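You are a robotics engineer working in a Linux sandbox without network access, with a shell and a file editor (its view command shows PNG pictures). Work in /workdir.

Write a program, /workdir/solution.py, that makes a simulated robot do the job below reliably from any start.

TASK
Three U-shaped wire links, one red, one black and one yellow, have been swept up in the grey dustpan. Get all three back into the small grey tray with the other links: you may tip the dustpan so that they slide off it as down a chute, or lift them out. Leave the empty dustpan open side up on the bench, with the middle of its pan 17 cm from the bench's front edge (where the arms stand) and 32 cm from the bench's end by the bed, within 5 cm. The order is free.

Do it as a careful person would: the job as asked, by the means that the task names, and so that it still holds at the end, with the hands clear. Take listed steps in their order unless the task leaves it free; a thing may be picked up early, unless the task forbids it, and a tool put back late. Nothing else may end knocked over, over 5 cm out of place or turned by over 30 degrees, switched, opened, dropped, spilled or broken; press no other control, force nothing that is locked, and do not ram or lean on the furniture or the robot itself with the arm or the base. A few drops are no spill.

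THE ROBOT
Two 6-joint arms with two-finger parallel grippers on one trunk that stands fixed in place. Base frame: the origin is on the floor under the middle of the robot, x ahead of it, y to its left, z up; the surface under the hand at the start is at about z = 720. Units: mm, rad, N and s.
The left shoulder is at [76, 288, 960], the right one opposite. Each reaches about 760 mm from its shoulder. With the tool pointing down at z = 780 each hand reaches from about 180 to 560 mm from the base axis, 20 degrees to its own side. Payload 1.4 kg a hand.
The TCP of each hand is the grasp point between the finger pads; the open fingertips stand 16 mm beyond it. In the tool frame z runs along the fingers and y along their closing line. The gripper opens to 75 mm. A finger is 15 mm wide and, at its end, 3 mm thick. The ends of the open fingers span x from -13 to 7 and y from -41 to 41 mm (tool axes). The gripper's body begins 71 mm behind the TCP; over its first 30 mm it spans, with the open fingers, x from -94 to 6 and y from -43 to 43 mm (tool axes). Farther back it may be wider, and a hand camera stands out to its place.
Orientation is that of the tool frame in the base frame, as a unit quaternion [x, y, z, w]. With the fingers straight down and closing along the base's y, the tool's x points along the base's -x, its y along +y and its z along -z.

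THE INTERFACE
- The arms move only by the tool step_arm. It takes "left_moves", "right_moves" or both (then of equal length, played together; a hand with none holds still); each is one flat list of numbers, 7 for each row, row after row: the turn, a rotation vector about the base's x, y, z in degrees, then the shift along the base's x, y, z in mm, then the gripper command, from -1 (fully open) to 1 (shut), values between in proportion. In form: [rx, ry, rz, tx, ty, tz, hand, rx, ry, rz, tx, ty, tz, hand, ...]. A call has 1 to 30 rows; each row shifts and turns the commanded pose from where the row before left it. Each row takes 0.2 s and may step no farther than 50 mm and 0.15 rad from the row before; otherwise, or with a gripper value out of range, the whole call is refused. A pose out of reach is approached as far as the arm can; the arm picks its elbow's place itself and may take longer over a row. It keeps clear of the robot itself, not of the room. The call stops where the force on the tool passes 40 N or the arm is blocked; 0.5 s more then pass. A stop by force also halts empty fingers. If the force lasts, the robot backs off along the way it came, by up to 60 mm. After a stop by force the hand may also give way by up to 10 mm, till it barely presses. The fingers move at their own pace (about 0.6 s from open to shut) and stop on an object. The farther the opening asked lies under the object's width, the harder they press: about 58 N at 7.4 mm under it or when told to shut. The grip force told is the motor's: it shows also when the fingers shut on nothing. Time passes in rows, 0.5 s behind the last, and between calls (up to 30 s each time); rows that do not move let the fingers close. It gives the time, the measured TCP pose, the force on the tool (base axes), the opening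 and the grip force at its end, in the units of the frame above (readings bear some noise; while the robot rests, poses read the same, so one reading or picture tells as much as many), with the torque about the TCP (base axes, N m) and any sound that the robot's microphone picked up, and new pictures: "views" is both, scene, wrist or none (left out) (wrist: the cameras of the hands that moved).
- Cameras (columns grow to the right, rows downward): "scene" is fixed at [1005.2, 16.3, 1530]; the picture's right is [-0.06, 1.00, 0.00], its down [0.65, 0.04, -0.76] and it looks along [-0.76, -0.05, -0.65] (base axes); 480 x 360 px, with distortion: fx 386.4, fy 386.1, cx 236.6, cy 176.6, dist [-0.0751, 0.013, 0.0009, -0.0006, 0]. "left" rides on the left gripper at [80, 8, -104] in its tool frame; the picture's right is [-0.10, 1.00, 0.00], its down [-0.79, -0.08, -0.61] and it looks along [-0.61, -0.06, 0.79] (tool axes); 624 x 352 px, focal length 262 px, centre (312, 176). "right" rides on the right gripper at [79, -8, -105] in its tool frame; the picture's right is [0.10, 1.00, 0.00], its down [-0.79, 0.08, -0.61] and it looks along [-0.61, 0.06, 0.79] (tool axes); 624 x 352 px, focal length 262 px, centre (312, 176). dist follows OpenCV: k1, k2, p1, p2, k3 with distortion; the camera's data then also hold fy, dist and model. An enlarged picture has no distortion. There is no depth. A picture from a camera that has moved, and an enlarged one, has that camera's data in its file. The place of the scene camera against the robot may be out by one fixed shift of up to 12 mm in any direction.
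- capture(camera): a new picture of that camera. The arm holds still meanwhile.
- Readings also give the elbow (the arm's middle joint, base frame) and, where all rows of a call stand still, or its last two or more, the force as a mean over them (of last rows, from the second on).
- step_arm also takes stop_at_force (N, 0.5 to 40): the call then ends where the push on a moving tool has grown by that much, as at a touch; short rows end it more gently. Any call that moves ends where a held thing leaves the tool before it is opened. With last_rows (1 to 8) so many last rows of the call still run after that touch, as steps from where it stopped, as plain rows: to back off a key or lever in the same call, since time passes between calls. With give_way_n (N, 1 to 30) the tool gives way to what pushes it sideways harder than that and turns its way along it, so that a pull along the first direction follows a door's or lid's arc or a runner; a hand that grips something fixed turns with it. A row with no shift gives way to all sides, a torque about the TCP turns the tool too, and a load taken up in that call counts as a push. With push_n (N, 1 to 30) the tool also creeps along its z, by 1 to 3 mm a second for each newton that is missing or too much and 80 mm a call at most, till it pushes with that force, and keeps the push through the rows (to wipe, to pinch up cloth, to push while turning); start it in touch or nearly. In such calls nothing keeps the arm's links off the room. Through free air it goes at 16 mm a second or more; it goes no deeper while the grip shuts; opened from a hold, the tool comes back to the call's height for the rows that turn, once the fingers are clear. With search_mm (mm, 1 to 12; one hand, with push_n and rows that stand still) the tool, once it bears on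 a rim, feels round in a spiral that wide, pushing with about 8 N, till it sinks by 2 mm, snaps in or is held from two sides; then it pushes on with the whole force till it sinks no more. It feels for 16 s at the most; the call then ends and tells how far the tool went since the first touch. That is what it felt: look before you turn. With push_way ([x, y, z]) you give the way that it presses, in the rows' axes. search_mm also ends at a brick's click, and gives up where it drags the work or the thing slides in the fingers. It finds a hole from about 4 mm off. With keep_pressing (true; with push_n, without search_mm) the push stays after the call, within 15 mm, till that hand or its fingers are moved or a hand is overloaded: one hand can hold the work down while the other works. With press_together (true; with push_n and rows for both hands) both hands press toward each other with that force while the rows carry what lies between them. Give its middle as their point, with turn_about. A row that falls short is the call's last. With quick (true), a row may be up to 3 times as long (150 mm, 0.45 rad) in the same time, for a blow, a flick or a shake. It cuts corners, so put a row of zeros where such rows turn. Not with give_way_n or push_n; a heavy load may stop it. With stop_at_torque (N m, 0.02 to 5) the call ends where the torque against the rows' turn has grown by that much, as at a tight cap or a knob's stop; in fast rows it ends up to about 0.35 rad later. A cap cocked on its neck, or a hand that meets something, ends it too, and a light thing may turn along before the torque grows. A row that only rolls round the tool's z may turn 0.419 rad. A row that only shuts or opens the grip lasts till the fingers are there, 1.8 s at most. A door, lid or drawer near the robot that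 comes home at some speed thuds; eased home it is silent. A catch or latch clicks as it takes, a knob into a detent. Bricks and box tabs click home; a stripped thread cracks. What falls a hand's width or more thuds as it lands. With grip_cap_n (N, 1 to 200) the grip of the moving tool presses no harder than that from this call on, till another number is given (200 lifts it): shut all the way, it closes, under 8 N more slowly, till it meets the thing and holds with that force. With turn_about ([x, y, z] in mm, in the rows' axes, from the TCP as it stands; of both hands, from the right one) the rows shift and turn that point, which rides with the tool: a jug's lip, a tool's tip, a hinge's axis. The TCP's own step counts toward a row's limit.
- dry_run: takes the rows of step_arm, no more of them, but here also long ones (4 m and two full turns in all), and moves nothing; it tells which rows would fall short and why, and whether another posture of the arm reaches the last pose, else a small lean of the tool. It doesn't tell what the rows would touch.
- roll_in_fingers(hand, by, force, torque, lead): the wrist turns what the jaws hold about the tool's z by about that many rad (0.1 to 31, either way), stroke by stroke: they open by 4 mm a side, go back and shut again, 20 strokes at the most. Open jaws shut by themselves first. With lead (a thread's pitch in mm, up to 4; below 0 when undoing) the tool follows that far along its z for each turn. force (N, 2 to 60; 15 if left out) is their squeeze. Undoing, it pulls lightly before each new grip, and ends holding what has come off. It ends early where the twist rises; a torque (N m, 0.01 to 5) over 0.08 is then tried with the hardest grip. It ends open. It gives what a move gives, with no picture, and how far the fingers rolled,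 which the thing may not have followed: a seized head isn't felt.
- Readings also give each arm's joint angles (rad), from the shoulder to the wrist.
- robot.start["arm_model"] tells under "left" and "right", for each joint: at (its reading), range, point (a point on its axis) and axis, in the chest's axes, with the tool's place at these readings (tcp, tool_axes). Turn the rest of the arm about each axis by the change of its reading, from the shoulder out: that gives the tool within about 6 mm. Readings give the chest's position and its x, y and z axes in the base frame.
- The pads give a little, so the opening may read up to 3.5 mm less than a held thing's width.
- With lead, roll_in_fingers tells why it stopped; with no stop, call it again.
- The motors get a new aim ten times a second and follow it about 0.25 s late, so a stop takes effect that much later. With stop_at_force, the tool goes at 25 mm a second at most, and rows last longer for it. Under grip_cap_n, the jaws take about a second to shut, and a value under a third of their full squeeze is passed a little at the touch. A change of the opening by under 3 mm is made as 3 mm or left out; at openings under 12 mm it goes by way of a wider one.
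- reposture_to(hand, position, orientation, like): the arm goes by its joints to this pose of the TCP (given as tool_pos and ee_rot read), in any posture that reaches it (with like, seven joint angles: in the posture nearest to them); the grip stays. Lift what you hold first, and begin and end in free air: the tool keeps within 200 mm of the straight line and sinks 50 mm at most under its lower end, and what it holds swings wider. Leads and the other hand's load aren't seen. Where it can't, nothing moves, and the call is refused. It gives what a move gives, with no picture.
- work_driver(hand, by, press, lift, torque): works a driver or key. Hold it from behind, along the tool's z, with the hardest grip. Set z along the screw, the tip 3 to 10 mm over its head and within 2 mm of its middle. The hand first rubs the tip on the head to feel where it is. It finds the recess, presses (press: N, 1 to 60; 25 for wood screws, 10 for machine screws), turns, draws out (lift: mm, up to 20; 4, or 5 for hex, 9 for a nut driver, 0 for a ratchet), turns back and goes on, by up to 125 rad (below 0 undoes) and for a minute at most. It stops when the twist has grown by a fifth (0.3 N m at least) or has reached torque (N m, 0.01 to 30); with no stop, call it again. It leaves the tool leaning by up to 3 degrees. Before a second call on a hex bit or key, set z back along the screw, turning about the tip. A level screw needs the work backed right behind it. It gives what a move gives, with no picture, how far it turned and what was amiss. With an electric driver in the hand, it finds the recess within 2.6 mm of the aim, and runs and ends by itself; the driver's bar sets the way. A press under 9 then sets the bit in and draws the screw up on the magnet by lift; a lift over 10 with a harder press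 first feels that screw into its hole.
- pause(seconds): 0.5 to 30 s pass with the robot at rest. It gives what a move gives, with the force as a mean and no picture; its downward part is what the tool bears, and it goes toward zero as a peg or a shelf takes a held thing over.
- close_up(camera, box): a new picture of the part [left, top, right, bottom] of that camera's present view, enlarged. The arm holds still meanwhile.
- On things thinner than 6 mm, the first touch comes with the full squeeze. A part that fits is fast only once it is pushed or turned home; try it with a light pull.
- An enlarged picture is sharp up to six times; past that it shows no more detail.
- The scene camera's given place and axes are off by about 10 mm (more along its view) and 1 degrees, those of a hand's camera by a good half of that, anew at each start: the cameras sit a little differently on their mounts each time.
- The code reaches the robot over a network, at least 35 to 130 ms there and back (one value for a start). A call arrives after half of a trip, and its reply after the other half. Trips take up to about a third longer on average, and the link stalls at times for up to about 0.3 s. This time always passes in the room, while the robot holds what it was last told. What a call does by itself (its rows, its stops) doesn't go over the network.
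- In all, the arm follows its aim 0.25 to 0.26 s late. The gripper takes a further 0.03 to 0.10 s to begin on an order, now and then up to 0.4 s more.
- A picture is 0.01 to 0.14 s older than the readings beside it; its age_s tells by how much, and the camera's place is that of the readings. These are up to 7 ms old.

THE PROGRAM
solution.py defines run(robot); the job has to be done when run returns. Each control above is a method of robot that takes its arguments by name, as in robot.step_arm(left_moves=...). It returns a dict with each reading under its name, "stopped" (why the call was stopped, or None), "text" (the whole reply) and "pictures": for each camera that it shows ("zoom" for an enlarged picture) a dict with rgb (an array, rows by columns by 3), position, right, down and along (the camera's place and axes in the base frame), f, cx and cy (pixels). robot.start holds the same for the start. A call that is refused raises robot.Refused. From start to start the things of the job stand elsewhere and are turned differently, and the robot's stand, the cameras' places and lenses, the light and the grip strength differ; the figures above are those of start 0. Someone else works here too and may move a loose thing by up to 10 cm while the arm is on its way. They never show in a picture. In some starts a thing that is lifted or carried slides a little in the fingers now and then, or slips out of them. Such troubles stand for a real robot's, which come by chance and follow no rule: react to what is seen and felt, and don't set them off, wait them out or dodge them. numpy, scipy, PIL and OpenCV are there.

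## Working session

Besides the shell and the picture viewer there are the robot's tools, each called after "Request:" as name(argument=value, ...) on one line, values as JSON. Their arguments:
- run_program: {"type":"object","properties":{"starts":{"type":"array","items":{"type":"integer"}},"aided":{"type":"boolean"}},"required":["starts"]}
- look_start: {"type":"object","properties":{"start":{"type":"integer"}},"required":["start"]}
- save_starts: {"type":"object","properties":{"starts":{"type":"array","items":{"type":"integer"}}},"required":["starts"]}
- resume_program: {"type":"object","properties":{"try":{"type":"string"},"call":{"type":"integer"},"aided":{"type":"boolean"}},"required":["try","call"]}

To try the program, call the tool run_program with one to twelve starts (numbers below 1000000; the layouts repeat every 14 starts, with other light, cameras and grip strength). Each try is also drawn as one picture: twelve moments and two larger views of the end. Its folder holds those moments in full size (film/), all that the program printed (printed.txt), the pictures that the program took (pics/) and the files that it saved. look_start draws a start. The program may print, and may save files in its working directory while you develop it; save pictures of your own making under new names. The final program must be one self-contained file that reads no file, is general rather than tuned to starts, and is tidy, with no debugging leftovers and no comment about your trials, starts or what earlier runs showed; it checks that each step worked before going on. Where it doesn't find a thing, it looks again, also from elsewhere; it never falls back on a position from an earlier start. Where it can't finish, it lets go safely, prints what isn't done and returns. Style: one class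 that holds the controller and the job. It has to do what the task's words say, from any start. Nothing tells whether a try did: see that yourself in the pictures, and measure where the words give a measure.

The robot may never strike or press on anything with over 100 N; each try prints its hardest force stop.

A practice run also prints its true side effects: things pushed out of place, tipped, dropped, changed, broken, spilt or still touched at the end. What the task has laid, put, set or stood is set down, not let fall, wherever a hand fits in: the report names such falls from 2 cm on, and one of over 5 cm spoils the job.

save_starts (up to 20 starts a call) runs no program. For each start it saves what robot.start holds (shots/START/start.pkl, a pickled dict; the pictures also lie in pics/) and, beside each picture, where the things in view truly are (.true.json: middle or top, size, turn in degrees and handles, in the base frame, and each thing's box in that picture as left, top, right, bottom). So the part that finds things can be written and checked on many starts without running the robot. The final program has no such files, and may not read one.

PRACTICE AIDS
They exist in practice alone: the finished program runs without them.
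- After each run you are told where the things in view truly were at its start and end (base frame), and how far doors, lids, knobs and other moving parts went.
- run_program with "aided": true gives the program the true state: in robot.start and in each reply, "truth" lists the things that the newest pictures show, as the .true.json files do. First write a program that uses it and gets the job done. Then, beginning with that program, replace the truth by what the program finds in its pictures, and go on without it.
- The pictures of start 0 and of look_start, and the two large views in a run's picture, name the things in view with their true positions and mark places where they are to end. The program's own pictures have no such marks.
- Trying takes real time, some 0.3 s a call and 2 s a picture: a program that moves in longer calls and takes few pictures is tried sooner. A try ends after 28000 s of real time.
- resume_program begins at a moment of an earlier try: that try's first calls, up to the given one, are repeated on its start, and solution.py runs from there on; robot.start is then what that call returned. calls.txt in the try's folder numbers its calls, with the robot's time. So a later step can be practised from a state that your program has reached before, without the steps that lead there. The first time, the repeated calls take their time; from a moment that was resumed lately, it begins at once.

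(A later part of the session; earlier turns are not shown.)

View /tmp/v.png

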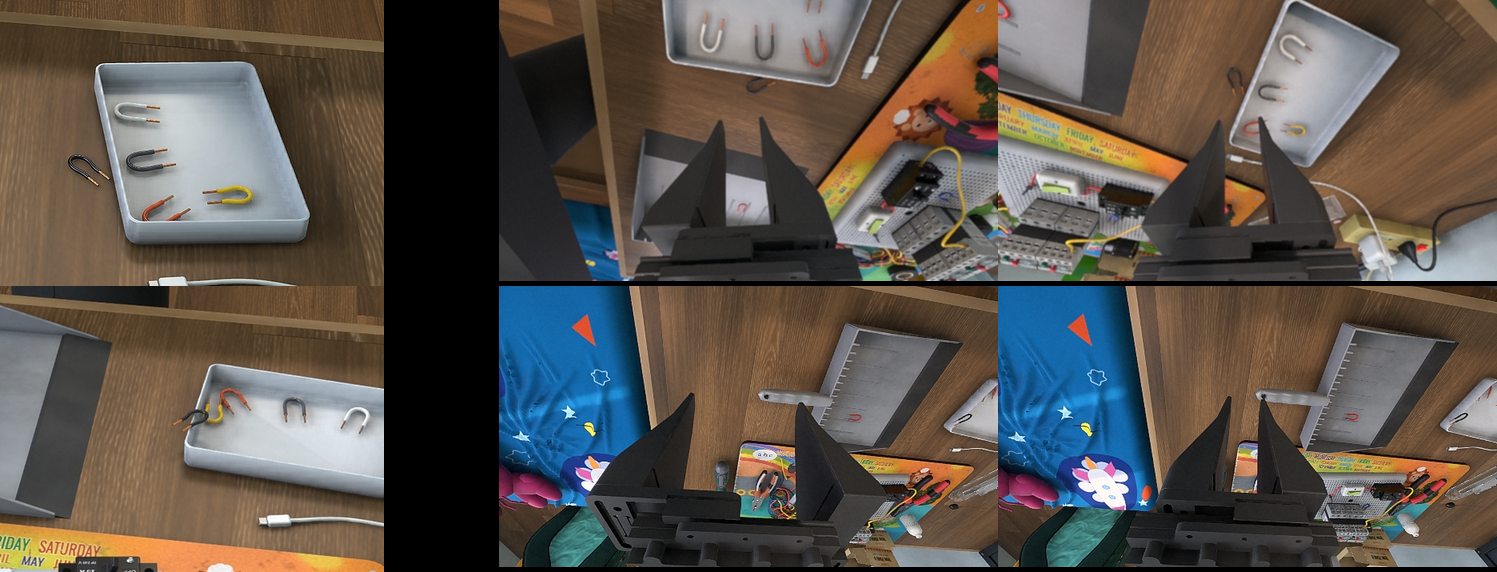

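```bash
cd /workdir/dev && wc -l core.py && sed -n 1,400p core.py
```

```text
1085 core.py
"""Lifts the red, black and yellow links out of the dustpan into the tray, then puts the dustpan in its place.

The scene camera gives the plan of the bench; all places are kept in its frame. Near a thing, a hand's camera fits
that thing's outline and so finds where the fingertips truly are. Links travel low, with the hand upright. Where no
hand reaches both link and tray, one hand sets the link down within reach of the other. Units: mm, rad, N.
"""
from collections import Counter
from itertools import product

import cv2
import numpy as np
from scipy import ndimage
from scipy.spatial import KDTree
from scipy.spatial.transform import Rotation

HANDS = ("right", "left")
OTHER = dict(right="left", left="right")
COLOURS = ("yellow", "black", "red")
UP = np.array([0.0, 0.0, 1.0])
BENCH_Z = 720.0
TRIM_WIDTH = 18.0  # the light strip round the bench
ROUNDS = 30  # of looking and doing, before the job is given up
GOAL = np.array([170.0, 320.0])  # the pan's middle from the front edge and from the end by the bed

# Things in their own frames: origin on the bench under the middle, x toward the pan's lip or along the tray.
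PAN = dict(back=-107.0, knee=-56.0, lip=64.5, nose=100.0, front=110.5, side=122.5, high=52.0, low=5.5, sill=5.0)
HANDLE = dict(root=np.array([-135.0, 0, 47]), butt=np.array([-215.0, 0, 54]), hold=np.array([-165.0, 0, 49.5]),
              radius=11.6)
TRAY = dict(end=85.0, side=60.0, high=22.0, taper=1.5)
FLOOR = 3.5  # of the pan and of the tray
PAN_PROFILE = [PAN["lip"] - 1, PAN["lip"], PAN["front"]], [FLOOR, 7.0, 0.3]  # the lip is a ramp up to a step down
# The middle line of a link's insulation, from one copper end round the bend, which lies toward +x.
HALF_LINK = np.array([[-6.5, 5.3], [-2, 5.4], [3, 6.3], [8.3, 6.7], [11.7, 5.8], [14.1, 3.4], [15, 0]])
LINK = np.r_[HALF_LINK, HALF_LINK[-2::-1] * [1, -1]]
COPPER_ENDS = np.array([[[-14.5, 5.3], [-8, 5.3]], [[-14.5, -5.3], [-8, -5.3]]])
LINK_LENGTH = 38.0  # with some play in the grip
LIKELY, SURE = 0.45, 0.6  # scores of a match with a link

JOINTS = [0, 1, 3, 4, 5, 6]  # the readings that belong to real joints
FRICTION_LAG = np.array([4, 12, 9, 6, 3, 6]) * 1e-3  # how far each joint trails its aim
TIP = np.array([-1.0, 0, 16])  # the middle of the fingers' ends, tool axes
TIP_CORNER = np.array([6.0, 1.5, 16])  # the corner of a shut finger that its camera sees, tool axes
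FULL_GAP, PICK_GAP, DROP_GAP, HANDLE_GAP = 75.0, 36.0, 25.0, 58.0
# Ways to take a link, each with its cost: the turn from square across it, the play between the open fingers, and how
# far these stand off its middle.
SWINGS = {0: 0, 0.35: 5, -0.35: 5, 0.7: 14, -0.7: 14, 1.2: 22, -1.2: 22, np.pi / 2: 20}
PLAYS = {21: 0, 14: 2, 8: 5}
SLIDES = {0: 0, 4.5: 3, -4.5: 3}
PLATE_X = 164.0  # the robot keeps its hands ahead of this, off its own base plate
PARK = dict(right=np.array([275.0, -320, 960]), left=np.array([275.0, 320, 960]))
LOOKOUTS = (("right", [330, -200, 950]), ("left", [330, 170, 950]), ("right", [310, -370, 980]),
            ("left", [310, 360, 930]), ("right", [330, -30, 930]))


class Setback(Exception):
    """A step did not work out; the job goes on from a fresh look at the bench."""


def rot(vector):
    return cv2.Rodrigues(np.asarray(vector, float))[0]


def rotvec(matrix):
    return Rotation.from_matrix(matrix).as_rotvec()


def wrap(angle, period=2 * np.pi):
    return (angle + period / 2) % period - period / 2


def upright(yaw, lean=0.0):
    """The tool pointing down, with its camera looking along yaw; a lean lifts the finger on the camera's left."""
    return rot(yaw * UP) @ rot([lean, 0, 0]) @ np.diag([-1.0, 1, -1])


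def plate_limit(yaws):
    """The least x for the fingertips of an upright hand, whose camera, side or back stands out toward the robot."""
    cos, sin = np.cos(yaws), np.abs(np.sin(yaws))
    return PLATE_X + np.maximum(np.maximum(100 * cos + 14 * sin, 52 * sin - 94 * cos), 52)


def lattice(xs, ys, z=0.0):
    return np.stack(np.meshgrid(xs, ys, [z], indexing="ij"), -1)[:, :, 0]


def to_base(pose, points):
    """The places of points on a thing that stands at pose = (x, y, yaw)."""
    return np.asarray(points, float) @ rot(pose[2] * UP).T + [pose[0], pose[1], BENCH_Z]


def to_thing(pose, points):
    return (np.asarray(points, float) - [pose[0], pose[1], BENCH_Z]) @ rot(pose[2] * UP)


def strung(corners, spacing=5.0):
    """Points along a chain of straight lines."""
    corners = np.asarray(corners, float)
    return np.concatenate([np.linspace(a, b, int(np.linalg.norm(b - a) / spacing) + 2)
                           for a, b in zip(corners, corners[1:])])


def make_view(picture):
    """A picture without distortion, with its camera and the mask of the pixels that may be used."""
    rgb = np.asarray(picture["rgb"]).astype(np.float32)
    f, cx, cy = picture["f"], picture["cx"], picture["cy"]
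    usable = np.ones(rgb.shape[:2], np.float32)
    if picture.get("dist") is not None:
        lens = np.array([[f, 0, cx], [0, picture.get("fy", f), cy], [0, 0, 1.0]])
        ideal = np.array([[f, 0, cx], [0, f, cy], [0, 0, 1.0]])
        rgb, usable = (cv2.undistort(im, lens, np.asarray(picture["dist"], float), None, ideal) for im in (rgb, usable))
    axes = Rotation.from_matrix([picture["right"], picture["down"], picture["along"]]).as_matrix()
    return dict(rgb=rgb, usable=usable, eye=np.array(picture["position"], float), axes=axes, f=f,
                centre=np.array([cx, cy]) - 0.5)


def project(view, points):
    local = (np.asarray(points, float) - view["eye"]) @ view["axes"].T
    return view["centre"] + view["f"] * local[..., :2] / np.maximum(local[..., 2:], 1.0)


def sample(image, pixels):
    grid = np.clip(pixels, -1e4, 1e4).astype(np.float32).reshape(-1, pixels.shape[-2], 2)
    found = cv2.remap(image, grid, None, cv2.INTER_LINEAR, borderValue=0)
    return found.reshape(pixels.shape[:-1] + image.shape[2:])


def lay_out(view, points):
    """The colours at a grid of points, and which of these are in view."""
    pixels = project(view, points)
    return sample(view["rgb"], pixels), sample(view["usable"], pixels) > 0.99


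def moved(view, change, pivot):
    """The view with its camera tilted about the pivot by change[:2] and raised by change[2]."""
    turn = rot([change[0], change[1], 0])
    return dict(view, eye=pivot + turn @ (view["eye"] - pivot) + change[2] * UP, axes=view["axes"] @ turn.T)


def hide_fingers(view, tip, turn, gap):
    """Strikes the gripper from the mask of a hand's view."""
    for s in (-1, 1):
        corners = [(x, s * (gap / 2 + y), z) for xs, ys, z in (((-9, 7), (0, 3), 16), ((-60, 4), (0, 25), -65))
                   for x in xs for y in ys]
        hull = cv2.convexHull(np.round(project(view, tip + (corners - TIP) @ turn.T)).astype(np.int32))
        cv2.fillConvexPoly(view["usable"], hull, 0)
        cv2.polylines(view["usable"], [hull], True, 0, 7)
    view["usable"][int(0.78 * len(view["usable"])):] = 0


def finger_corners(first, second, expected):
    """The two fingertips of the first picture, near the expected pixels. In the second the fingers stand elsewhere."""
    top, bottom = int(expected[:, 1].min()) - 45, int(expected[:, 1].max()) + 45
    dark, clear = (np.log(cv2.GaussianBlur(rgb[top:bottom, :, 0], (0, 0), 0.7) + 10) for rgb in (first, second))
    shade = ndimage.minimum_filter(clear, 3) - dark - np.median(clear - dark) > 0.17
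    solid = ndimage.binary_dilation(ndimage.binary_opening(shade, np.ones((4, 4))), mask=shade, iterations=2)
    labels, corners = ndimage.label(solid)[0], []
    for column, row in (expected - [0, top]).astype(int):
        near = labels[row - 25:row + 40, column - 25:column + 25]
        if not near.any():
            return None
        rows, columns = np.nonzero(labels == np.bincount(near[near > 0]).argmax())
        corners.append((columns[rows <= rows.min() + 2].mean(), rows.min() + top))
    return corners


def outline(kind, eye, spacing):
    """Points on those edges of the pan or tray that show from eye (the thing's frame): places, tangents, the ways
    into the greyer side, and their sort: 0 for grey against the bench, 1 for the lip's front, 2 for its back."""
    lines = []

    def wall(outward, top, foot):
        outward = np.array(outward, float)
        faces_eye = (eye - foot[0]) @ outward > 0
        corners = foot if faces_eye else top
        lines.extend((a, b, (UP if faces_eye else -UP) - outward, 0) for a, b in zip(corners, corners[1:]))

    for s in (-1, 1):
        if kind == "tray":
            levels = [(TRAY["end"] - d, TRAY["side"] - d, z) for d, z in ((0, TRAY["high"]), (TRAY["taper"], 0))]
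            wall([0, s, 0], *[[(10 - x, s * y, z), (x - 10, s * y, z)] for x, y, z in levels])
            wall([s, 0, 0], *[[(s * x, 10 - y, z), (s * x, y - 10, z)] for x, y, z in levels])
        else:
            y = s * PAN["side"]
            wall([0, s, 0], pan_rim(s), [(PAN["back"], y, 0), (PAN["nose"], y, 0)])
            wall([-1, 0, 0], *[[(PAN["back"], s * 30, z), (PAN["back"], y, z)] for z in (PAN["high"], 0)])
            across = np.cross(HANDLE["butt"] - HANDLE["root"], eye - HANDLE["root"])
            across *= s * HANDLE["radius"] / np.linalg.norm(across)
            lines.append((HANDLE["root"] + across, HANDLE["butt"] + across, -across, 0))
            lines.append(((PAN["front"], 0, 0.5), (PAN["front"], s * 115, 0.5), -np.eye(3)[0], 1))
            lines.append(((PAN["lip"], 0, PAN["sill"]), (PAN["lip"], s * 108, PAN["sill"]), -np.eye(3)[0], 2))
    rows = []
    for a, b, inward, sort in lines:
        along = np.subtract(b, a)
        length = np.linalg.norm(along)
        count = max(2, round(length / spacing))
        rows += [np.r_[a + along * (i + 0.5) / count, along / length, inward / np.linalg.norm(inward), sort]
                 for i in range(count)]
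    rows = np.array(rows)
    return rows[:, :3], rows[:, 3:6], rows[:, 6:9], rows[:, 9].astype(int)


def pan_rim(side):
    return [(PAN[x], side * PAN["side"], PAN[z]) for x, z in (("back", "high"), ("knee", "high"), ("nose", "low"))]


def likely_poses(view, kind, places, yaws, count):
    """Those few distinct poses, out of the given places and yaws, at which the thing's outline suits the picture."""
    red, green, blue = np.moveaxis(cv2.GaussianBlur(view["rgb"], (0, 0), 1.2) + 6, -1, 0)
    warm, tint = (red - blue) / (red + blue), 1.5 * (2 * green - red - blue) / (2 * green + red + blue)
    grey = np.clip(2.2 - np.hypot(warm + 0.01, tint) / 0.06, 0, 1)
    maps = np.dstack([grey, warm, np.log(red + green + blue), view["usable"]])
    places = places.reshape(-1, 1, 3)
    middle = sample(maps, project(view, places + lattice([-15, 15], [-15, 15], FLOOR).reshape(-1, 3)))
    places = places[(middle[..., 3] * (1 - middle[..., 0])).mean(1) < 0.55]
    if not len(places):
        return []
    scores = []
    for yaw in yaws:
        points, _, inward, sort = outline(kind, to_thing((*places.mean((0, 1))[:2], yaw), view["eye"]), 20)
        inner, outer = (sample(maps, project(view, places + (points + s * inward) @ rot(yaw * UP).T)) for s in (7, -7))
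        warmer, darker = (outer[..., 1] - inner[..., 1]) / 0.12, (inner[..., 2] - outer[..., 2]) / 0.6
        step = np.clip(np.choose(sort, [np.maximum(np.abs(warmer), 0.6 * darker), warmer, darker]), -1, 1)
        step = np.where(sort == 1, 0.7 * step, inner[..., 0] * (step + 0.5) - 0.5) - 0.25
        scores.append((step * (inner[..., 3] * outer[..., 3] > 0.99)).sum(1))
    scores, poses = np.array(scores), []
    while len(poses) < count and scores.max() > 0:
        turn, place = np.unravel_index(scores.argmax(), scores.shape)
        poses.append(np.r_[places[place, 0, :2], yaws[turn]])
        scores[np.ix_(np.abs(wrap(yaws - yaws[turn])) < 0.2,
                      np.linalg.norm(places - places[place], axis=2)[:, 0] < 14)] = 0
    return poses


def fit_edges(view, kind, pose, expected, pivot, doubts):
    """Refines a thing's pose on the picture's edges, and with it the camera's tilt about the pivot and its height.
    The doubts are those of the expected place and yaw, and of that tilt and height."""
    rgb = cv2.GaussianBlur(view["rgb"], (0, 0), 0.8)
    state, prior, doubt = np.r_[pose, 0, 0, 0], np.r_[expected, 0, 0, 0], np.repeat(doubts, [2, 1, 2, 1])
    nudges = np.diag([0.1, 0.1, 1e-3, 1e-3, 1e-3, 0.1])
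    contrasts = np.array([[-0.8, 0, 1], [-1.1, 0, 1], [0.2, 0.2, 0.2]])
    scale = view["f"] / np.linalg.norm(view["eye"] - to_base(pose, np.zeros(3)))

    def pixels(state, points):
        return project(moved(view, state[3:], pivot), to_base(state, points))

    for reach in np.maximum(scale * np.array([12, 10, 8, 6, 4, 3, 2.5]), 3):
        points, tangents, inward, sort = outline(kind, to_thing(state, moved(view, state[3:], pivot)["eye"]), 5)
        at = pixels(state, points)
        normal = (pixels(state, points + tangents) - at)[:, ::-1] * [1, -1]
        normal /= np.linalg.norm(normal, axis=1, keepdims=True) + 1e-9
        normal *= np.sign((normal * (pixels(state, points + inward) - at)).sum(1))[:, None]
        offsets = np.arange(-np.ceil(reach) - 1, np.ceil(reach) + 1.1, 0.25)
        strip = at[:, None] + offsets[:, None] * normal[:, None]
        usable = sample(view["usable"], strip) > 0.99
        seen = usable[:, len(offsets) // 2 - 8:len(offsets) // 2 + 9].all(1)
        profile = np.einsum("nkc,nc->nk", sample(rgb, strip), contrasts[sort])
        rise, offsets = (profile[:, 8:] - profile[:, :-8]) * usable[:, 8:] * usable[:, :-8], offsets[4:-4]
        peak = (rise * (1 - 0.4 * (offsets / reach) ** 2)).argmax(1)
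        found = seen & (rise[np.arange(len(peak)), peak] > 4) & (peak > 0) & (peak < len(offsets) - 1)
        if found.sum() < 15:
            return None
        edge, normal, points = (at + offsets[peak, None] * normal)[found], normal[found], points[found]
        for _ in range(4):
            at = pixels(state, points)
            miss = ((edge - at) * normal).sum(1)
            slopes = np.array([((pixels(state + n, points) - at) * normal).sum(1) / n.sum() for n in nudges]).T
            weight = 0.2 / (1 + (miss / (0.35 * reach)) ** 2) ** 2
            firmness = slopes.T * weight @ slopes + np.diag(doubt ** -2.0)
            state = state + np.linalg.solve(firmness, slopes.T * weight @ miss + (prior - state) / doubt ** 2)
    hits = (np.abs(miss) < max(1.5, 1.5 * scale)).sum()
    return dict(pose=state[:3], change=state[3:], share=hits / seen.sum(),
                merit=2 * hits - seen.sum() - np.sum(((state - prior) / doubt) ** 2),
                spread=np.sqrt(np.diag(np.linalg.inv(firmness))))


def best_fit(view, kind, poses, pivot, doubts, expected=None):
    fits = [fit_edges(view, kind, pose, pose if expected is None else expected, pivot, doubts) for pose in poses]
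    return max((fit for fit in fits if fit and fit["share"] > 0.65), key=lambda fit: fit["merit"], default=None)


def find_corner(view):
    """The bench's corner between the front edge and the end by the bed, as a pose with x across the bench."""
    def strip(turn, across, along, axis):
        points = to_base((0, 0, turn), lattice(*((across, along) if axis == 0 else (along, across))))
        rgb, usable = (np.moveaxis(a, axis, 0) for a in lay_out(view, points))
        red = ndimage.uniform_filter(np.log(rgb[..., 0] + 8), 3)
        ridge = np.clip(red[7:-7] - np.maximum(red[:-14], red[14:]), -0.05, 0.15) / 0.15
        wooden = (rgb[..., 0] > 1.15 * rgb[..., 2]) & (rgb[..., 0] < 2.6 * rgb[..., 2])
        score = ndimage.uniform_filter1d((ridge * (usable[:-14] & usable[14:] & wooden[7:-7])).mean(1), 3)
        return score.max(), across[7 + score.argmax()]

    (front_score, front), turn = max((strip(t, np.arange(40, 360, 2.5), np.arange(-520, 520, 5), 0), t)
                                     for t in np.arange(-0.35, 0.35, 0.007))
    (end_score, end), slant = max((strip(turn + t, np.arange(-850, -250, 2.5), front + np.arange(20, 330, 5), 1), t)
                                  for t in np.arange(-0.042, 0.043, 0.014))
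    if min(front_score, end_score) < 0.25:
        return None
    end += (front + GOAL[0]) * slant
    return np.r_[to_base((0, 0, turn), [front - TRIM_WIDTH / 2, end - TRIM_WIDTH / 2, 0])[:2], turn]


def thin_marks(rgb):
    """How much each pixel of a layout at 1 mm stands out as wire of each colour, from 0 to 1."""
    red, green, blue = np.moveaxis(rgb + 8, -1, 0)
    strengths = dict(red=(red - green - 1.5 * np.maximum(green - blue, 0)) / (red + green) / 0.25,
                     yellow=(np.minimum(red, green) - blue) / 55, black=-np.log(np.maximum(red, blue)) / 0.55,
                     copper=(red - blue) / (red + blue) / 0.16)
    disc = cv2.getStructuringElement(cv2.MORPH_ELLIPSE, (7, 7))
    marks = {name: np.clip(cv2.morphologyEx(image, cv2.MORPH_TOPHAT, disc), 0, 1) for name, image in strengths.items()}
    marks["black"] *= 1 - np.maximum(marks["red"], marks["yellow"])
    return marks


def wire_pattern(lines, yaw):
    """Weights, at 1 mm, that add up the marks on these lines, so turned, and take off those beside them."""
    points = np.concatenate([strung(line, 0.5) for line in lines]) @ rot(yaw * UP)[:2, :2].T
    away = KDTree(points).query(lattice(np.arange(-23, 24), np.arange(-23, 24))[..., :2])[0]
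    wire, beside = np.clip(1.6 - away, 0, 1), (away > 3) & (away < 5.5)
    return (wire / wire.sum() - beside / beside.sum()).astype(np.float32)


LINK_YAWS = np.radians(np.arange(0, 360, 7.5))
LINK_PATTERNS = [wire_pattern([LINK], yaw) for yaw in LINK_YAWS]
END_PATTERNS = [wire_pattern(COPPER_ENDS, yaw) for yaw in LINK_YAWS]


def find_link(view, colour, middle, radius, pan, taken):
    """The best match for a link near the middle, on its level: the pose, and a score from 0 to 1 that is cut near
    the taken places. On the pan's black lip the black link is faint, so its copper ends count too."""
    steps = np.arange(-radius - 20, radius + 21, 1.0)
    points = lattice(steps, steps, 1.5) + middle
    rgb, usable = lay_out(view, points)
    marks, usable = thin_marks(rgb), ndimage.binary_erosion(usable, iterations=2)

    def match(name, patterns):
        return np.array([cv2.filter2D(marks[name] * usable, -1, pattern, borderType=cv2.BORDER_CONSTANT)
                         for pattern in patterns]).clip(0, 1)

    scores = match(colour, LINK_PATTERNS)
    if colour == "black":
        local = to_thing(pan, points)
        on_lip = in_pan(local) & (local[..., 0] > PAN["lip"])
        scores = np.maximum(scores, on_lip * np.sqrt(np.minimum(2.5 * scores, 1) * match("copper", END_PATTERNS)))
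    scores *= np.where(KDTree(taken).query(points[..., :2], distance_upper_bound=10)[0] < 10, 0.75, 1.0)
    turn, row, column = np.unravel_index(scores.argmax(), scores.shape)
    near = scores[np.arange(turn - 2, turn + 3) % len(scores), max(row - 2, 0):row + 3, max(column - 2, 0):column + 3]
    weights = np.maximum(near.max((1, 2)) - 0.85 * near.max(), 1e-9)
    yaw = LINK_YAWS[turn] + LINK_YAWS[1] * np.average(np.arange(-2, 3), weights=weights)
    return np.r_[points[row, column, :2], yaw], float(near.max())


def tray_contents(view, tray):
    """Points, in the tray's frame, at which something lies on its floor."""
    points = lattice(np.arange(-84, 85), np.arange(-59, 60), FLOOR + 1.5)
    rgb, usable = lay_out(view, to_base(tray, points))
    plain = cv2.medianBlur(np.clip(rgb, 0, 255).astype(np.uint8), 15).astype(np.float32)
    odd = np.abs(cv2.GaussianBlur(np.log((rgb + 8) / (plain + 8)), (0, 0), 0.7)).max(2) > 0.085
    eye = to_thing(tray, view["eye"])
    at_rim = points + (eye - points) * (TRAY["high"] - points[..., 2:]) / (eye[2] - points[..., 2:])
    labels, _ = ndimage.label(odd & usable & in_tray(points, 7) & in_tray(at_rim, 6))
    sizes = np.bincount(labels.ravel())
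    return points[(labels > 0) & (sizes[labels] >= 10)][::3]


def in_tray(points, margin=0.0):
    return (np.abs(points[..., 0]) < TRAY["end"] - margin) & (np.abs(points[..., 1]) < TRAY["side"] - margin)


def in_pan(points, margin=0.0):
    return ((points[..., 0] > PAN["back"] + margin) & (points[..., 0] < PAN["front"] - margin)
            & (np.abs(points[..., 1]) < PAN["side"] - margin))


def finger_room(obstacles, places, yaw, gap, length=0.0):
    """The least distance from the obstacles' tops to fingers that stand at each place, at this yaw, and hold a thing
    so long. The fingers widen upward and slant away from their camera."""
    height = np.maximum(obstacles[:, 2] - places[:, None, 2], 0)
    offset = obstacles[:, :2] - places[:, None, :2]
    cos, sin = np.cos(yaw), np.sin(yaw)
    ahead, aside = offset[..., 0] * cos + offset[..., 1] * sin, offset[..., 1] * cos - offset[..., 0] * sin
    ahead = np.maximum(ahead - np.maximum(9 + 0.6 * height, length / 2), -ahead - max(8, length / 2))
    aside = np.abs(aside) - gap / 2 - 3 - 0.27 * height
    apart = np.hypot(np.maximum(ahead, 0), np.maximum(aside, 0)) + np.minimum(np.maximum(ahead, aside), 0)
    return apart.min(1, initial=np.inf)


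class LinkReturner:
    """The controller of both arms, and the job."""

    def __init__(self, robot):
        self.robot, self.state = robot, robot.start
        self.arms = {hand: self.read_arm(hand) for hand in HANDS}
        self.aim = {hand: self.reading(hand) for hand in HANDS}  # the commanded pose
        self.aim_lost = dict.fromkeys(HANDS, False)
        self.opening = dict.fromkeys(HANDS, FULL_GAP)
        self.mount = dict.fromkeys(HANDS)  # how far each camera sits from its given place, tool axes
        self.shift = {hand: np.zeros(3) for hand in HANDS}  # from the fingertips as read to where they are
        self.twist = {hand: np.eye(3) for hand in HANDS}
        self.fixed_at = dict.fromkeys(HANDS)  # the pose at which shift and twist were last measured
        self.things = dict(pan=None, tray=None)
```

```bash
cd /workdir/dev && sed -n 400,780p core.py
```

```text
        self.things = dict(pan=None, tray=None)
        self.corner = None
        self.links = dict.fromkeys(COLOURS)
        self.last_seen = {}
        self.searches = Counter()  # for each link that is lost, how often the hands have looked for it
        self.failures = Counter()  # for each link and hand
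        self.contents = np.zeros((0, 3))  # what lies in the tray now, and what did at first, in its frame
        self.first_contents = None

    # ---- The arms

    def read_arm(self, hand):
        model = self.state["arm_model"][hand]
        chest, axes = np.array(self.state["chest position"]), np.array(self.state["chest axes"]).T
        at, limits, points, directions = (np.array(model[key])[JOINTS] for key in ("at", "range", "point", "axis"))
        return dict(at=at, limits=limits, points=points @ axes.T + chest, axes=directions @ axes.T,
                    tcp=axes @ model["tcp"] + chest, turn=axes @ np.array(model["tool_axes"]).T)

    def reading(self, hand):
        return np.array(self.state[hand + "_tool_pos"]), Rotation.from_quat(self.state[hand + "_ee_rot"]).as_matrix()

    def gap(self, hand):
        return self.state[hand + "_finger_gap"]

    def tip(self, hand):
        """Where the fingertips are, and how the tool is turned."""
        tcp, turn = self.reading(hand)
        return tcp + turn @ TIP + self.shift[hand], self.twist[hand] @ turn

    def forward(self, hand, angles):
        """The TCP's place and turn at these joint angles, and the joints' points and axes."""
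        arm, turn, offset, points, axes = self.arms[hand], np.eye(3), np.zeros(3), [], []
        for point, axis, angle in zip(arm["points"], arm["axes"], angles - arm["at"]):
            points.append(turn @ point + offset)
            axes.append(turn @ axis)
            step = rot(axis * angle)
            offset, turn = offset + turn @ (point - step @ point), turn @ step
        return turn @ arm["tcp"] + offset, turn @ arm["turn"], np.array(points), np.array(axes)

    def inverse(self, hand, tcp, turn, angles=None):
        """The joint angles for a pose, near the given ones or else in the usual posture."""
        arm = self.arms[hand]
        if angles is None:
            angles = arm["at"].copy()
            now, then = ((point - arm["points"][0])[:2] for point in (arm["points"][3], tcp - 43 * turn[:, 0]))
            angles[0] += arm["axes"][0, 2] * wrap(np.arctan2(*then[::-1]) - np.arctan2(*now[::-1]))
            _, facing, _, axes = self.forward(hand, angles)
            angles[5] = wrap(angles[5] + rotvec(turn @ facing.T) @ axes[5])
        for _ in range(80):
            place, facing, points, axes = self.forward(hand, angles)
            error = np.r_[tcp - place, 200 * rotvec(turn @ facing.T)]
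            if np.linalg.norm(error) < 0.05:
                return angles
            slopes = np.r_[np.cross(axes, place - points).T, 200 * axes.T]
            step = np.linalg.solve(slopes.T @ slopes + 25 * np.eye(6), slopes.T @ error)
            angles = np.clip(angles + step / max(1, np.abs(step).max() / 0.4), *arm["limits"].T)
        raise Setback(f"the {hand} hand can't reach {np.round(tcp)}")

    def strain(self, hand, places, yaws, slack=0.0):
        """How awkward it is to stand upright with the fingertips at each place and yaw; infinite out of reach."""
        base, shoulder = self.arms[hand]["points"][:2]
        places = places - self.shift[hand]
        yaws = yaws - rotvec(self.twist[hand])[2]
        wrist = places[..., :2] + 42 * np.stack([np.cos(yaws), np.sin(yaws)], -1) - base[:2]
        radius = np.linalg.norm(wrist, axis=-1)
        stretch = np.hypot(radius - np.linalg.norm((shoulder - base)[:2]), places[..., 2] + 256 - shoulder[2])
        roll = np.degrees(np.abs(wrap(yaws - np.arctan2(wrist[..., 1], wrist[..., 0]))))
        inner = np.minimum(radius, np.linalg.norm(places[..., :2] - base[:2], axis=-1))
        clear = places[..., 0] - plate_limit(yaws)
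        strain = np.maximum([(stretch - 440) / 10, (roll - 70) / 15, (220 - inner) / 15, (20 - clear) / 3], 0).sum(0)
        reached = (stretch < 488 + slack) & (roll < 106 + slack / 3) & (inner > 160 - slack) & (clear > 12 - slack / 2)
        return np.where(reached, strain, np.inf)

    def send(self, hand, poses, **options):
        """Plays commanded poses, one a row."""
        rows, grip = [], float(np.clip(1 - 2 * self.opening[hand] / FULL_GAP, -1, 1))
        last = self.aim[hand]
        for tcp, turn in poses:
            rows += [*map(float, np.degrees(rotvec(turn @ last[1].T))), *map(float, tcp - last[0]), grip]
            last = tcp, turn
        try:
            self.state = self.robot.step_arm(**{hand + "_moves": rows}, **options)
        except self.robot.Refused as refusal:
            raise Setback(f"a move was refused: {refusal}")
        self.aim[hand] = last
        if self.state["stopped"] or "out of reach" in self.state["text"]:
            self.aim[hand], self.aim_lost[hand] = self.reading(hand), not self.state["stopped"]
        if self.state["stopped"]:
            raise Setback(self.state["stopped"])

    def move(self, hand, place, yaw=None, step=25.0, touching=False, lean=0.0):
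        """Takes the fingertips along a straight line, bent only to keep off the robot's base plate. Each joint is led
        by the lag that its friction gives it."""
        turn = self.twist[hand].T @ (self.tip(hand)[1] if yaw is None else upright(yaw, lean))
        goal = place - self.shift[hand] - turn @ TIP
        start = self.reading(hand)
        first = self.inverse(hand, *start, np.array(self.state[hand + "_joint angles"])[JOINTS])
        last = self.inverse(hand, goal, turn)
        lead = self.inverse(hand, *self.aim[hand], first) - first
        count = int(max(np.linalg.norm(goal - start[0]) / step, np.abs(last - first).max() / 0.07,
                        np.linalg.norm(rotvec(turn @ start[1].T)) / 0.08)) + 3
        poses, angles, passed = [], first, first
        for part in np.arange(1, count + 1) / count:
            part = 0.4 * part + 0.3 * (1 - np.cos(np.pi * part))
            tcp, facing = start[0] + part * (goal - start[0]), self.forward(hand, first + part * (last - first))[1]
            least = plate_limit(np.arctan2(-facing[1, 0], -facing[0, 0])) + 10
            tcp[0] += np.clip(least - tcp[0], 0, 150 * min(part, 1 - part))
            angles = self.inverse(hand, tcp, facing, angles)
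            moving = np.abs(angles - passed) > 0.0015
            lead = np.where(moving, np.sign(angles - passed) * FRICTION_LAG, lead)
            passed = np.where(moving, angles, passed)
            poses.append(self.forward(hand, angles + lead)[:2])
        for i in range(0, count, 30):
            self.send(hand, poses[i:i + 30])
        if not touching:
            self.refresh_aim(hand, angles, lead)
        if np.linalg.norm(self.tip(hand)[0] - place) > 25:
            raise Setback(f"the {hand} hand doesn't get to {np.round(place)}")

    def refresh_aim(self, hand, angles, lead):
        """After a move through free air, what the joints miss tells of an error in the aim as it is kept here."""
        miss = self.inverse(hand, *self.reading(hand), angles) - angles
        if self.aim_lost[hand] or np.abs(miss).max() < 0.03:
            self.aim[hand] = self.forward(hand, angles + lead + (1 if self.aim_lost[hand] else 0.25) * miss)[:2]
            self.aim_lost[hand] = False

    def settle(self, hand, place, yaw, within=2.5, step=15.0):
        for _ in range(3):
            self.move(hand, place, yaw, step)
            if np.linalg.norm(self.tip(hand)[0] - place) < within:
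                return
        if np.linalg.norm(self.tip(hand)[0] - place) > within + 6:
            raise Setback(f"the {hand} hand doesn't get to {np.round(place)}")

    def nearest_reached(self, hand, place, yaw):
        """The nearest place to the given one, at its height, at which the hand can stand."""
        steps = np.arange(-140, 141, 4.0)
        offsets = lattice(steps, steps).reshape(-1, 3)
        offsets = offsets[np.isfinite(self.strain(hand, place + offsets, np.full(len(offsets), yaw), 10))]
        if not len(offsets):
            raise Setback(f"the {hand} hand can't get near {np.round(place)}")
        return place + offsets[np.linalg.norm(offsets, axis=1).argmin()]

    def rise(self, hand, z, step=15.0):
        self.move(hand, np.r_[self.tip(hand)[0][:2], z], step=step)

    def grip(self, hand, opening, force=20.0):
        self.opening[hand] = opening
        self.send(hand, [self.aim[hand]] * 2, grip_cap_n=force)

    def release_gap(self, hand):
        """The opening that frees what the hand holds."""
        return max(DROP_GAP, self.gap(hand) + 10)

    def park(self, hand):
        """Opens the hand if it is shut, lifts it clear and takes it to its own side."""
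        if self.opening[hand] == 0:
            self.grip(hand, self.release_gap(hand))
        place = self.tip(hand)[0]
        if np.linalg.norm(place - PARK[hand]) < 45:
            return
        if place[2] < BENCH_Z + 40:
            self.rise(hand, BENCH_Z + 45)
        if place[2] < BENCH_Z + 85:
            inward = np.r_[self.arms[hand]["points"][0][:2] - place[:2], 0]
            self.move(hand, np.r_[place[:2], BENCH_Z + 95] + inward * 0.03 * (np.linalg.norm(inward) > 420))
        self.move(hand, PARK[hand], 0.0, step=32)

    # ---- Seeing

    def hand_view(self, hand):
        """A picture from the hand at rest, with its camera where it is believed to be."""
        self.send(hand, [self.aim[hand]], views="wrist")
        view = make_view(self.state["pictures"][hand])
        (tcp, read), (tip, turn) = self.reading(hand), self.tip(hand)
        mount = np.zeros(3) if self.mount[hand] is None else self.mount[hand]
        view["eye"] = tip + turn @ (read.T @ (view["eye"] - tcp) + mount - TIP)
        view["axes"] = view["axes"] @ self.twist[hand].T
        hide_fingers(view, tip, turn, self.gap(hand))
        return view

    def calibrate(self, hand):
        """Finds where the camera sits against the fingers, from their tips at two openings."""
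        for offset in ([0, 0, 0], [30, 0, -50], [0, 60, -20], [20, -60, -60], [60, 0, 0]):
            if self.mount[hand] is not None:
                return
            if np.linalg.norm(self.tip(hand)[0] - PARK[hand] - offset) > 20:
                self.move(hand, PARK[hand] + offset, 0.0)
            views, gaps = [], []
            for opening in (FULL_GAP, 22.0):
                self.grip(hand, opening)
                views.append(self.hand_view(hand))
                gaps.append(self.gap(hand))
            tip, turn = self.tip(hand)
            corners = np.array([(TIP_CORNER + [0, gap / 2, 0]) * [1, s, 1] for gap in gaps for s in (-1, 1)])

            def pixels(mount):
                return project(views[1], tip + (corners - TIP - mount) @ turn.T).ravel()

            seen = [finger_corners(views[i]["rgb"], views[1 - i]["rgb"], pixels(0).reshape(2, 2, 2)[i]) for i in (0, 1)]
            if None in seen:
                continue
            seen, mount = np.array(seen), np.zeros(3)
            for _ in range(5):
                slopes = np.array([pixels(mount + nudge) - pixels(mount) for nudge in np.eye(3)]).T
                mount += np.linalg.lstsq(slopes, seen.ravel() - pixels(mount), rcond=None)[0]
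            if np.abs(seen.ravel() - pixels(mount)).max() < 2.5 and np.linalg.norm(mount) < 30:
                self.mount[hand] = mount
        if self.mount[hand] is None:
            raise Setback(f"the {hand} camera doesn't make out the fingertips")

    def locate(self, hand, kind):
        """Fits the pan or the tray in a new picture from the hand. That corrects the hand's pose, or the thing's if
        it has been moved. Gives the corrected view, and whether the thing was found."""
        view, pose, (tip, turn) = self.hand_view(hand), self.things[kind], self.tip(hand)
        stale, leeway = 1.0, 60.0
        if self.fixed_at[hand] is not None:
            place, facing = self.fixed_at[hand]
            stale = min(1, np.linalg.norm(tip - place) / 400 + np.linalg.norm(rotvec(turn @ facing.T)) / 1.5)
            leeway = 12 + 24 * stale
        camera_doubts = 0.008 + 0.04 * stale, 1.2 + 5 * stale

        def candidates(span, swing):
            steps, yaws = np.arange(-span, span + 1, 6.0), pose[2] + np.arange(-swing, swing + 0.01, 0.05)
            return likely_poses(view, kind, lattice(steps, steps) + to_base(pose, np.zeros(3)), yaws, 3)

        fit = best_fit(view, kind, candidates(48, 0.2) + [pose], tip, (leeway / 2.5, 0.05, *camera_doubts), pose)
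        if not fit or fit["share"] < 0.85:
            far = best_fit(view, kind, candidates(150, 0.7), tip, (60, 0.5, *camera_doubts))
            if far and far["spread"][:2].max() < 4 and (not fit or far["merit"] > fit["merit"] + 15):
                fit = far
        if not fit:
            return view, False
        view = moved(view, fit["change"], tip)
        self.twist[hand] = rot([*fit["change"][:2], 0]) @ self.twist[hand]
        self.shift[hand] = self.shift[hand] + fit["change"][2] * UP
        slide = to_base(pose, to_thing(fit["pose"], tip)) - tip
        swing = wrap(pose[2] - fit["pose"][2])
        if np.linalg.norm(slide) < leeway and abs(swing) < 0.14:
            self.twist[hand] = rot(swing * UP) @ self.twist[hand]
            self.shift[hand] = self.shift[hand] + slide
            view["eye"] = to_base(pose, to_thing(fit["pose"], view["eye"]))
            view["axes"] = view["axes"] @ rot(swing * UP).T
        else:
            self.carry_along(kind, fit["pose"])
        self.fixed_at[hand] = self.tip(hand)
        for other in HANDS:
            if self.fixed_at[other] is None:
                self.shift[other] = self.shift[hand] * [1, 1, 0]
        return view, fit["spread"][:2].max() < 6

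    def carry_along(self, kind, pose):
        """Takes a new pose for the pan or the tray, and for the links in it."""
        old, inside = self.things[kind], dict(pan=in_pan, tray=in_tray)[kind]
        for colour, link in self.links.items():
            if link is not None and old is not None and inside(local := to_thing(old, to_base(link, np.zeros(3)))):
                self.links[colour] = np.r_[to_base(pose, local)[:2], link[2] + pose[2] - old[2]]
        self.things[kind] = pose

    def close_up(self, whole, middle, radius):
        """An enlarged scene picture of the bench round a place."""
        size = np.array(whole["usable"].shape[::-1])
        half = whole["f"] * radius / ((middle - whole["eye"]) @ whole["axes"][2]) * np.array([1, 0.8])
        centre = np.clip(project(whole, middle), half, size - half)
        box = np.clip(np.r_[centre - half, centre + half], 0, np.r_[size, size])
        reply = self.robot.close_up(camera="scene", box=[int(edge) for edge in box])
        return make_view(reply["pictures"]["zoom"])

    def spot_thing(self, view, kind, enlarge):
        """Finds the pan or the tray anywhere on the bench. Gives the view in which it was measured, or None."""
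        places = lattice(np.arange(120, 600, 8.0), np.arange(-560, 620, 8.0), BENCH_Z).reshape(-1, 3)
        if kind == "tray" and self.things["pan"] is not None:
            places = places[~in_pan(to_thing(self.things["pan"], places), -30)]
        period, doubts = 2 * np.pi if kind == "pan" else np.pi, (60, 0.5, 1e-5 if enlarge else 0.04, 8)
        poses = likely_poses(view, kind, places, np.arange(0, period, 0.075), 3)
        fit = best_fit(view, kind, poses, view["eye"], doubts)
        if fit and enlarge:
            middle, radius = ([-40, 0, 10], 200) if kind == "pan" else ([0, 0, 10], 125)
            view = self.close_up(view, to_base(fit["pose"], middle), radius)
            fit = best_fit(view, kind, [fit["pose"]], view["eye"], doubts) or fit
        if not fit or fit["merit"] < 25:
            return None
        # Where the fit has changed the camera's height, the camera slides along its ray to the thing instead.
        view = moved(view, [*fit["change"][:2], 0], view["eye"])
        ray = to_base(fit["pose"], -fit["change"][2] * UP) - view["eye"]
        place = view["eye"] + ray * (BENCH_Z - view["eye"][2]) / ray[2]
        yaw = fit["pose"][2]
        if self.things[kind] is not None:
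            yaw = self.things[kind][2] + wrap(yaw - self.things[kind][2], period)
        self.carry_along(kind, np.r_[place[:2], yaw])
        return dict(view, eye=place - ray)

    def survey(self):
        """Finds the bench's corner, the pan, the tray and the three links: with the scene camera, and with the hands'
        cameras what that doesn't show."""
        whole = make_view(self.robot.capture(camera="scene")["pictures"]["scene"])
        if self.corner is None:
            self.corner = find_corner(whole)
        views = {kind: self.spot_thing(whole, kind, True) for kind in self.things}
        for hand, place in LOOKOUTS:
            if all(views.values()) and self.corner is not None:
                break
            self.look_from_above(hand, np.array(place, float), views)
        if not all(views.values()):
            raise Setback("no camera shows both the dustpan and the tray")
        self.contents = tray_contents(views["tray"], self.things["tray"])
        if self.first_contents is None:
            self.first_contents = self.contents
        for colour in COLOURS:
            if self.links[colour] is not None:
                self.last_seen[colour] = to_base(self.links[colour], np.zeros(3))
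            self.links[colour] = self.seek_link(colour, whole, views)
        for colour in COLOURS:
            if self.links[colour] is None and self.searches[colour] < 2:
                self.search_by_hand(colour)

    def look_from_above(self, hand, place, views):
        """Looks with a hand's camera for the corner and for those things that have no view yet."""
        self.calibrate(hand)
        self.move(hand, place, 0.0, step=32)
        view = self.hand_view(hand)
        for kind in views:
            views[kind] = views[kind] or self.spot_thing(view, kind, False)
        if self.corner is None and views["pan"]:
            view, found = self.locate(hand, "pan")
            self.corner = find_corner(view) if found else None
        self.park(hand)

    def haunts(self, colour):
        """The places round which a link is looked for: where it was, the tray, the pan and the bench between them."""
        pan, tray = to_base(self.things["pan"], [PAN["front"], 0, 0]), to_base(self.things["tray"], np.zeros(3))
        places = [tray, to_base(self.things["pan"], np.zeros(3)), (pan + tray) / 2]
        return [self.last_seen[colour]] * (colour in self.last_seen) + places

    def match_link(self, view, colour, middle, radius):
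        """The best match for a link in a view. It counts for less where another link is known to lie, and for more
        where this one was last seen."""
        others = [link[:2] for name, link in self.links.items() if name != colour and link is not None]
        taken = np.vstack([to_base(self.things["tray"], self.first_contents)[:, :2], *others])
        link, score = find_link(view, colour, self.level(middle), radius, self.things["pan"], taken)
        known = self.last_seen.get(colour) if self.links[colour] is None else self.links[colour]
        return link, score + 0.15 * (known is not None and np.linalg.norm(link[:2] - known[:2]) < 15)

    def seek_link(self, colour, whole, views):
        """Looks for a link in the views of the pan and the tray, then in close-ups of the bench."""
        matches = [self.match_link(views[kind], colour, self.things[kind], radius)
                   for kind, radius in (("pan", 125), ("tray", 90))]
        if max(score for _, score in matches) < 0.7:
            haunts = self.haunts(colour)
            matches += [self.match_link(self.close_up(whole, middle, 150), colour, middle, 130)
                        for middle in haunts[:-3] + haunts[-1:]]
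        link, score = max(matches, key=lambda match: match[1])
        return link if score > SURE else None

    def search_by_hand(self, colour):
        """Looks for a lost link from close above, with the camera first on one side and then on the other."""
        self.searches[colour] += 1
        for place in self.haunts(colour):
            hand = "left" if place[1] > 0 else "right"
            self.calibrate(hand)
            outward = np.arctan2(*(place - self.arms[hand]["points"][0])[1::-1])
            for yaw in (outward - 0.9, outward + 0.9):
                self.move(hand, self.nearest_reached(hand, place + 110 * UP, yaw), yaw, step=32)
                view, _ = self.locate(hand, self.nearest_thing(place))
                if self.sight_link(colour, view, place, 150, SURE):
                    self.searches[colour] = 0
                    self.park(hand)
                    return
            self.park(hand)

    def sight_link(self, colour, view, place, radius, least):
        """Looks for a link round a place in a hand's view, and notes where it lies. A link that lies on another
        level than that place is measured anew."""
        for _ in range(2):
            z = self.level(place)[2]
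            place, score = self.match_link(view, colour, place, radius)
            if score < least:
                return False
            if abs(self.level(place)[2] - z) < 1:
                break
        self.links[colour] = place
```

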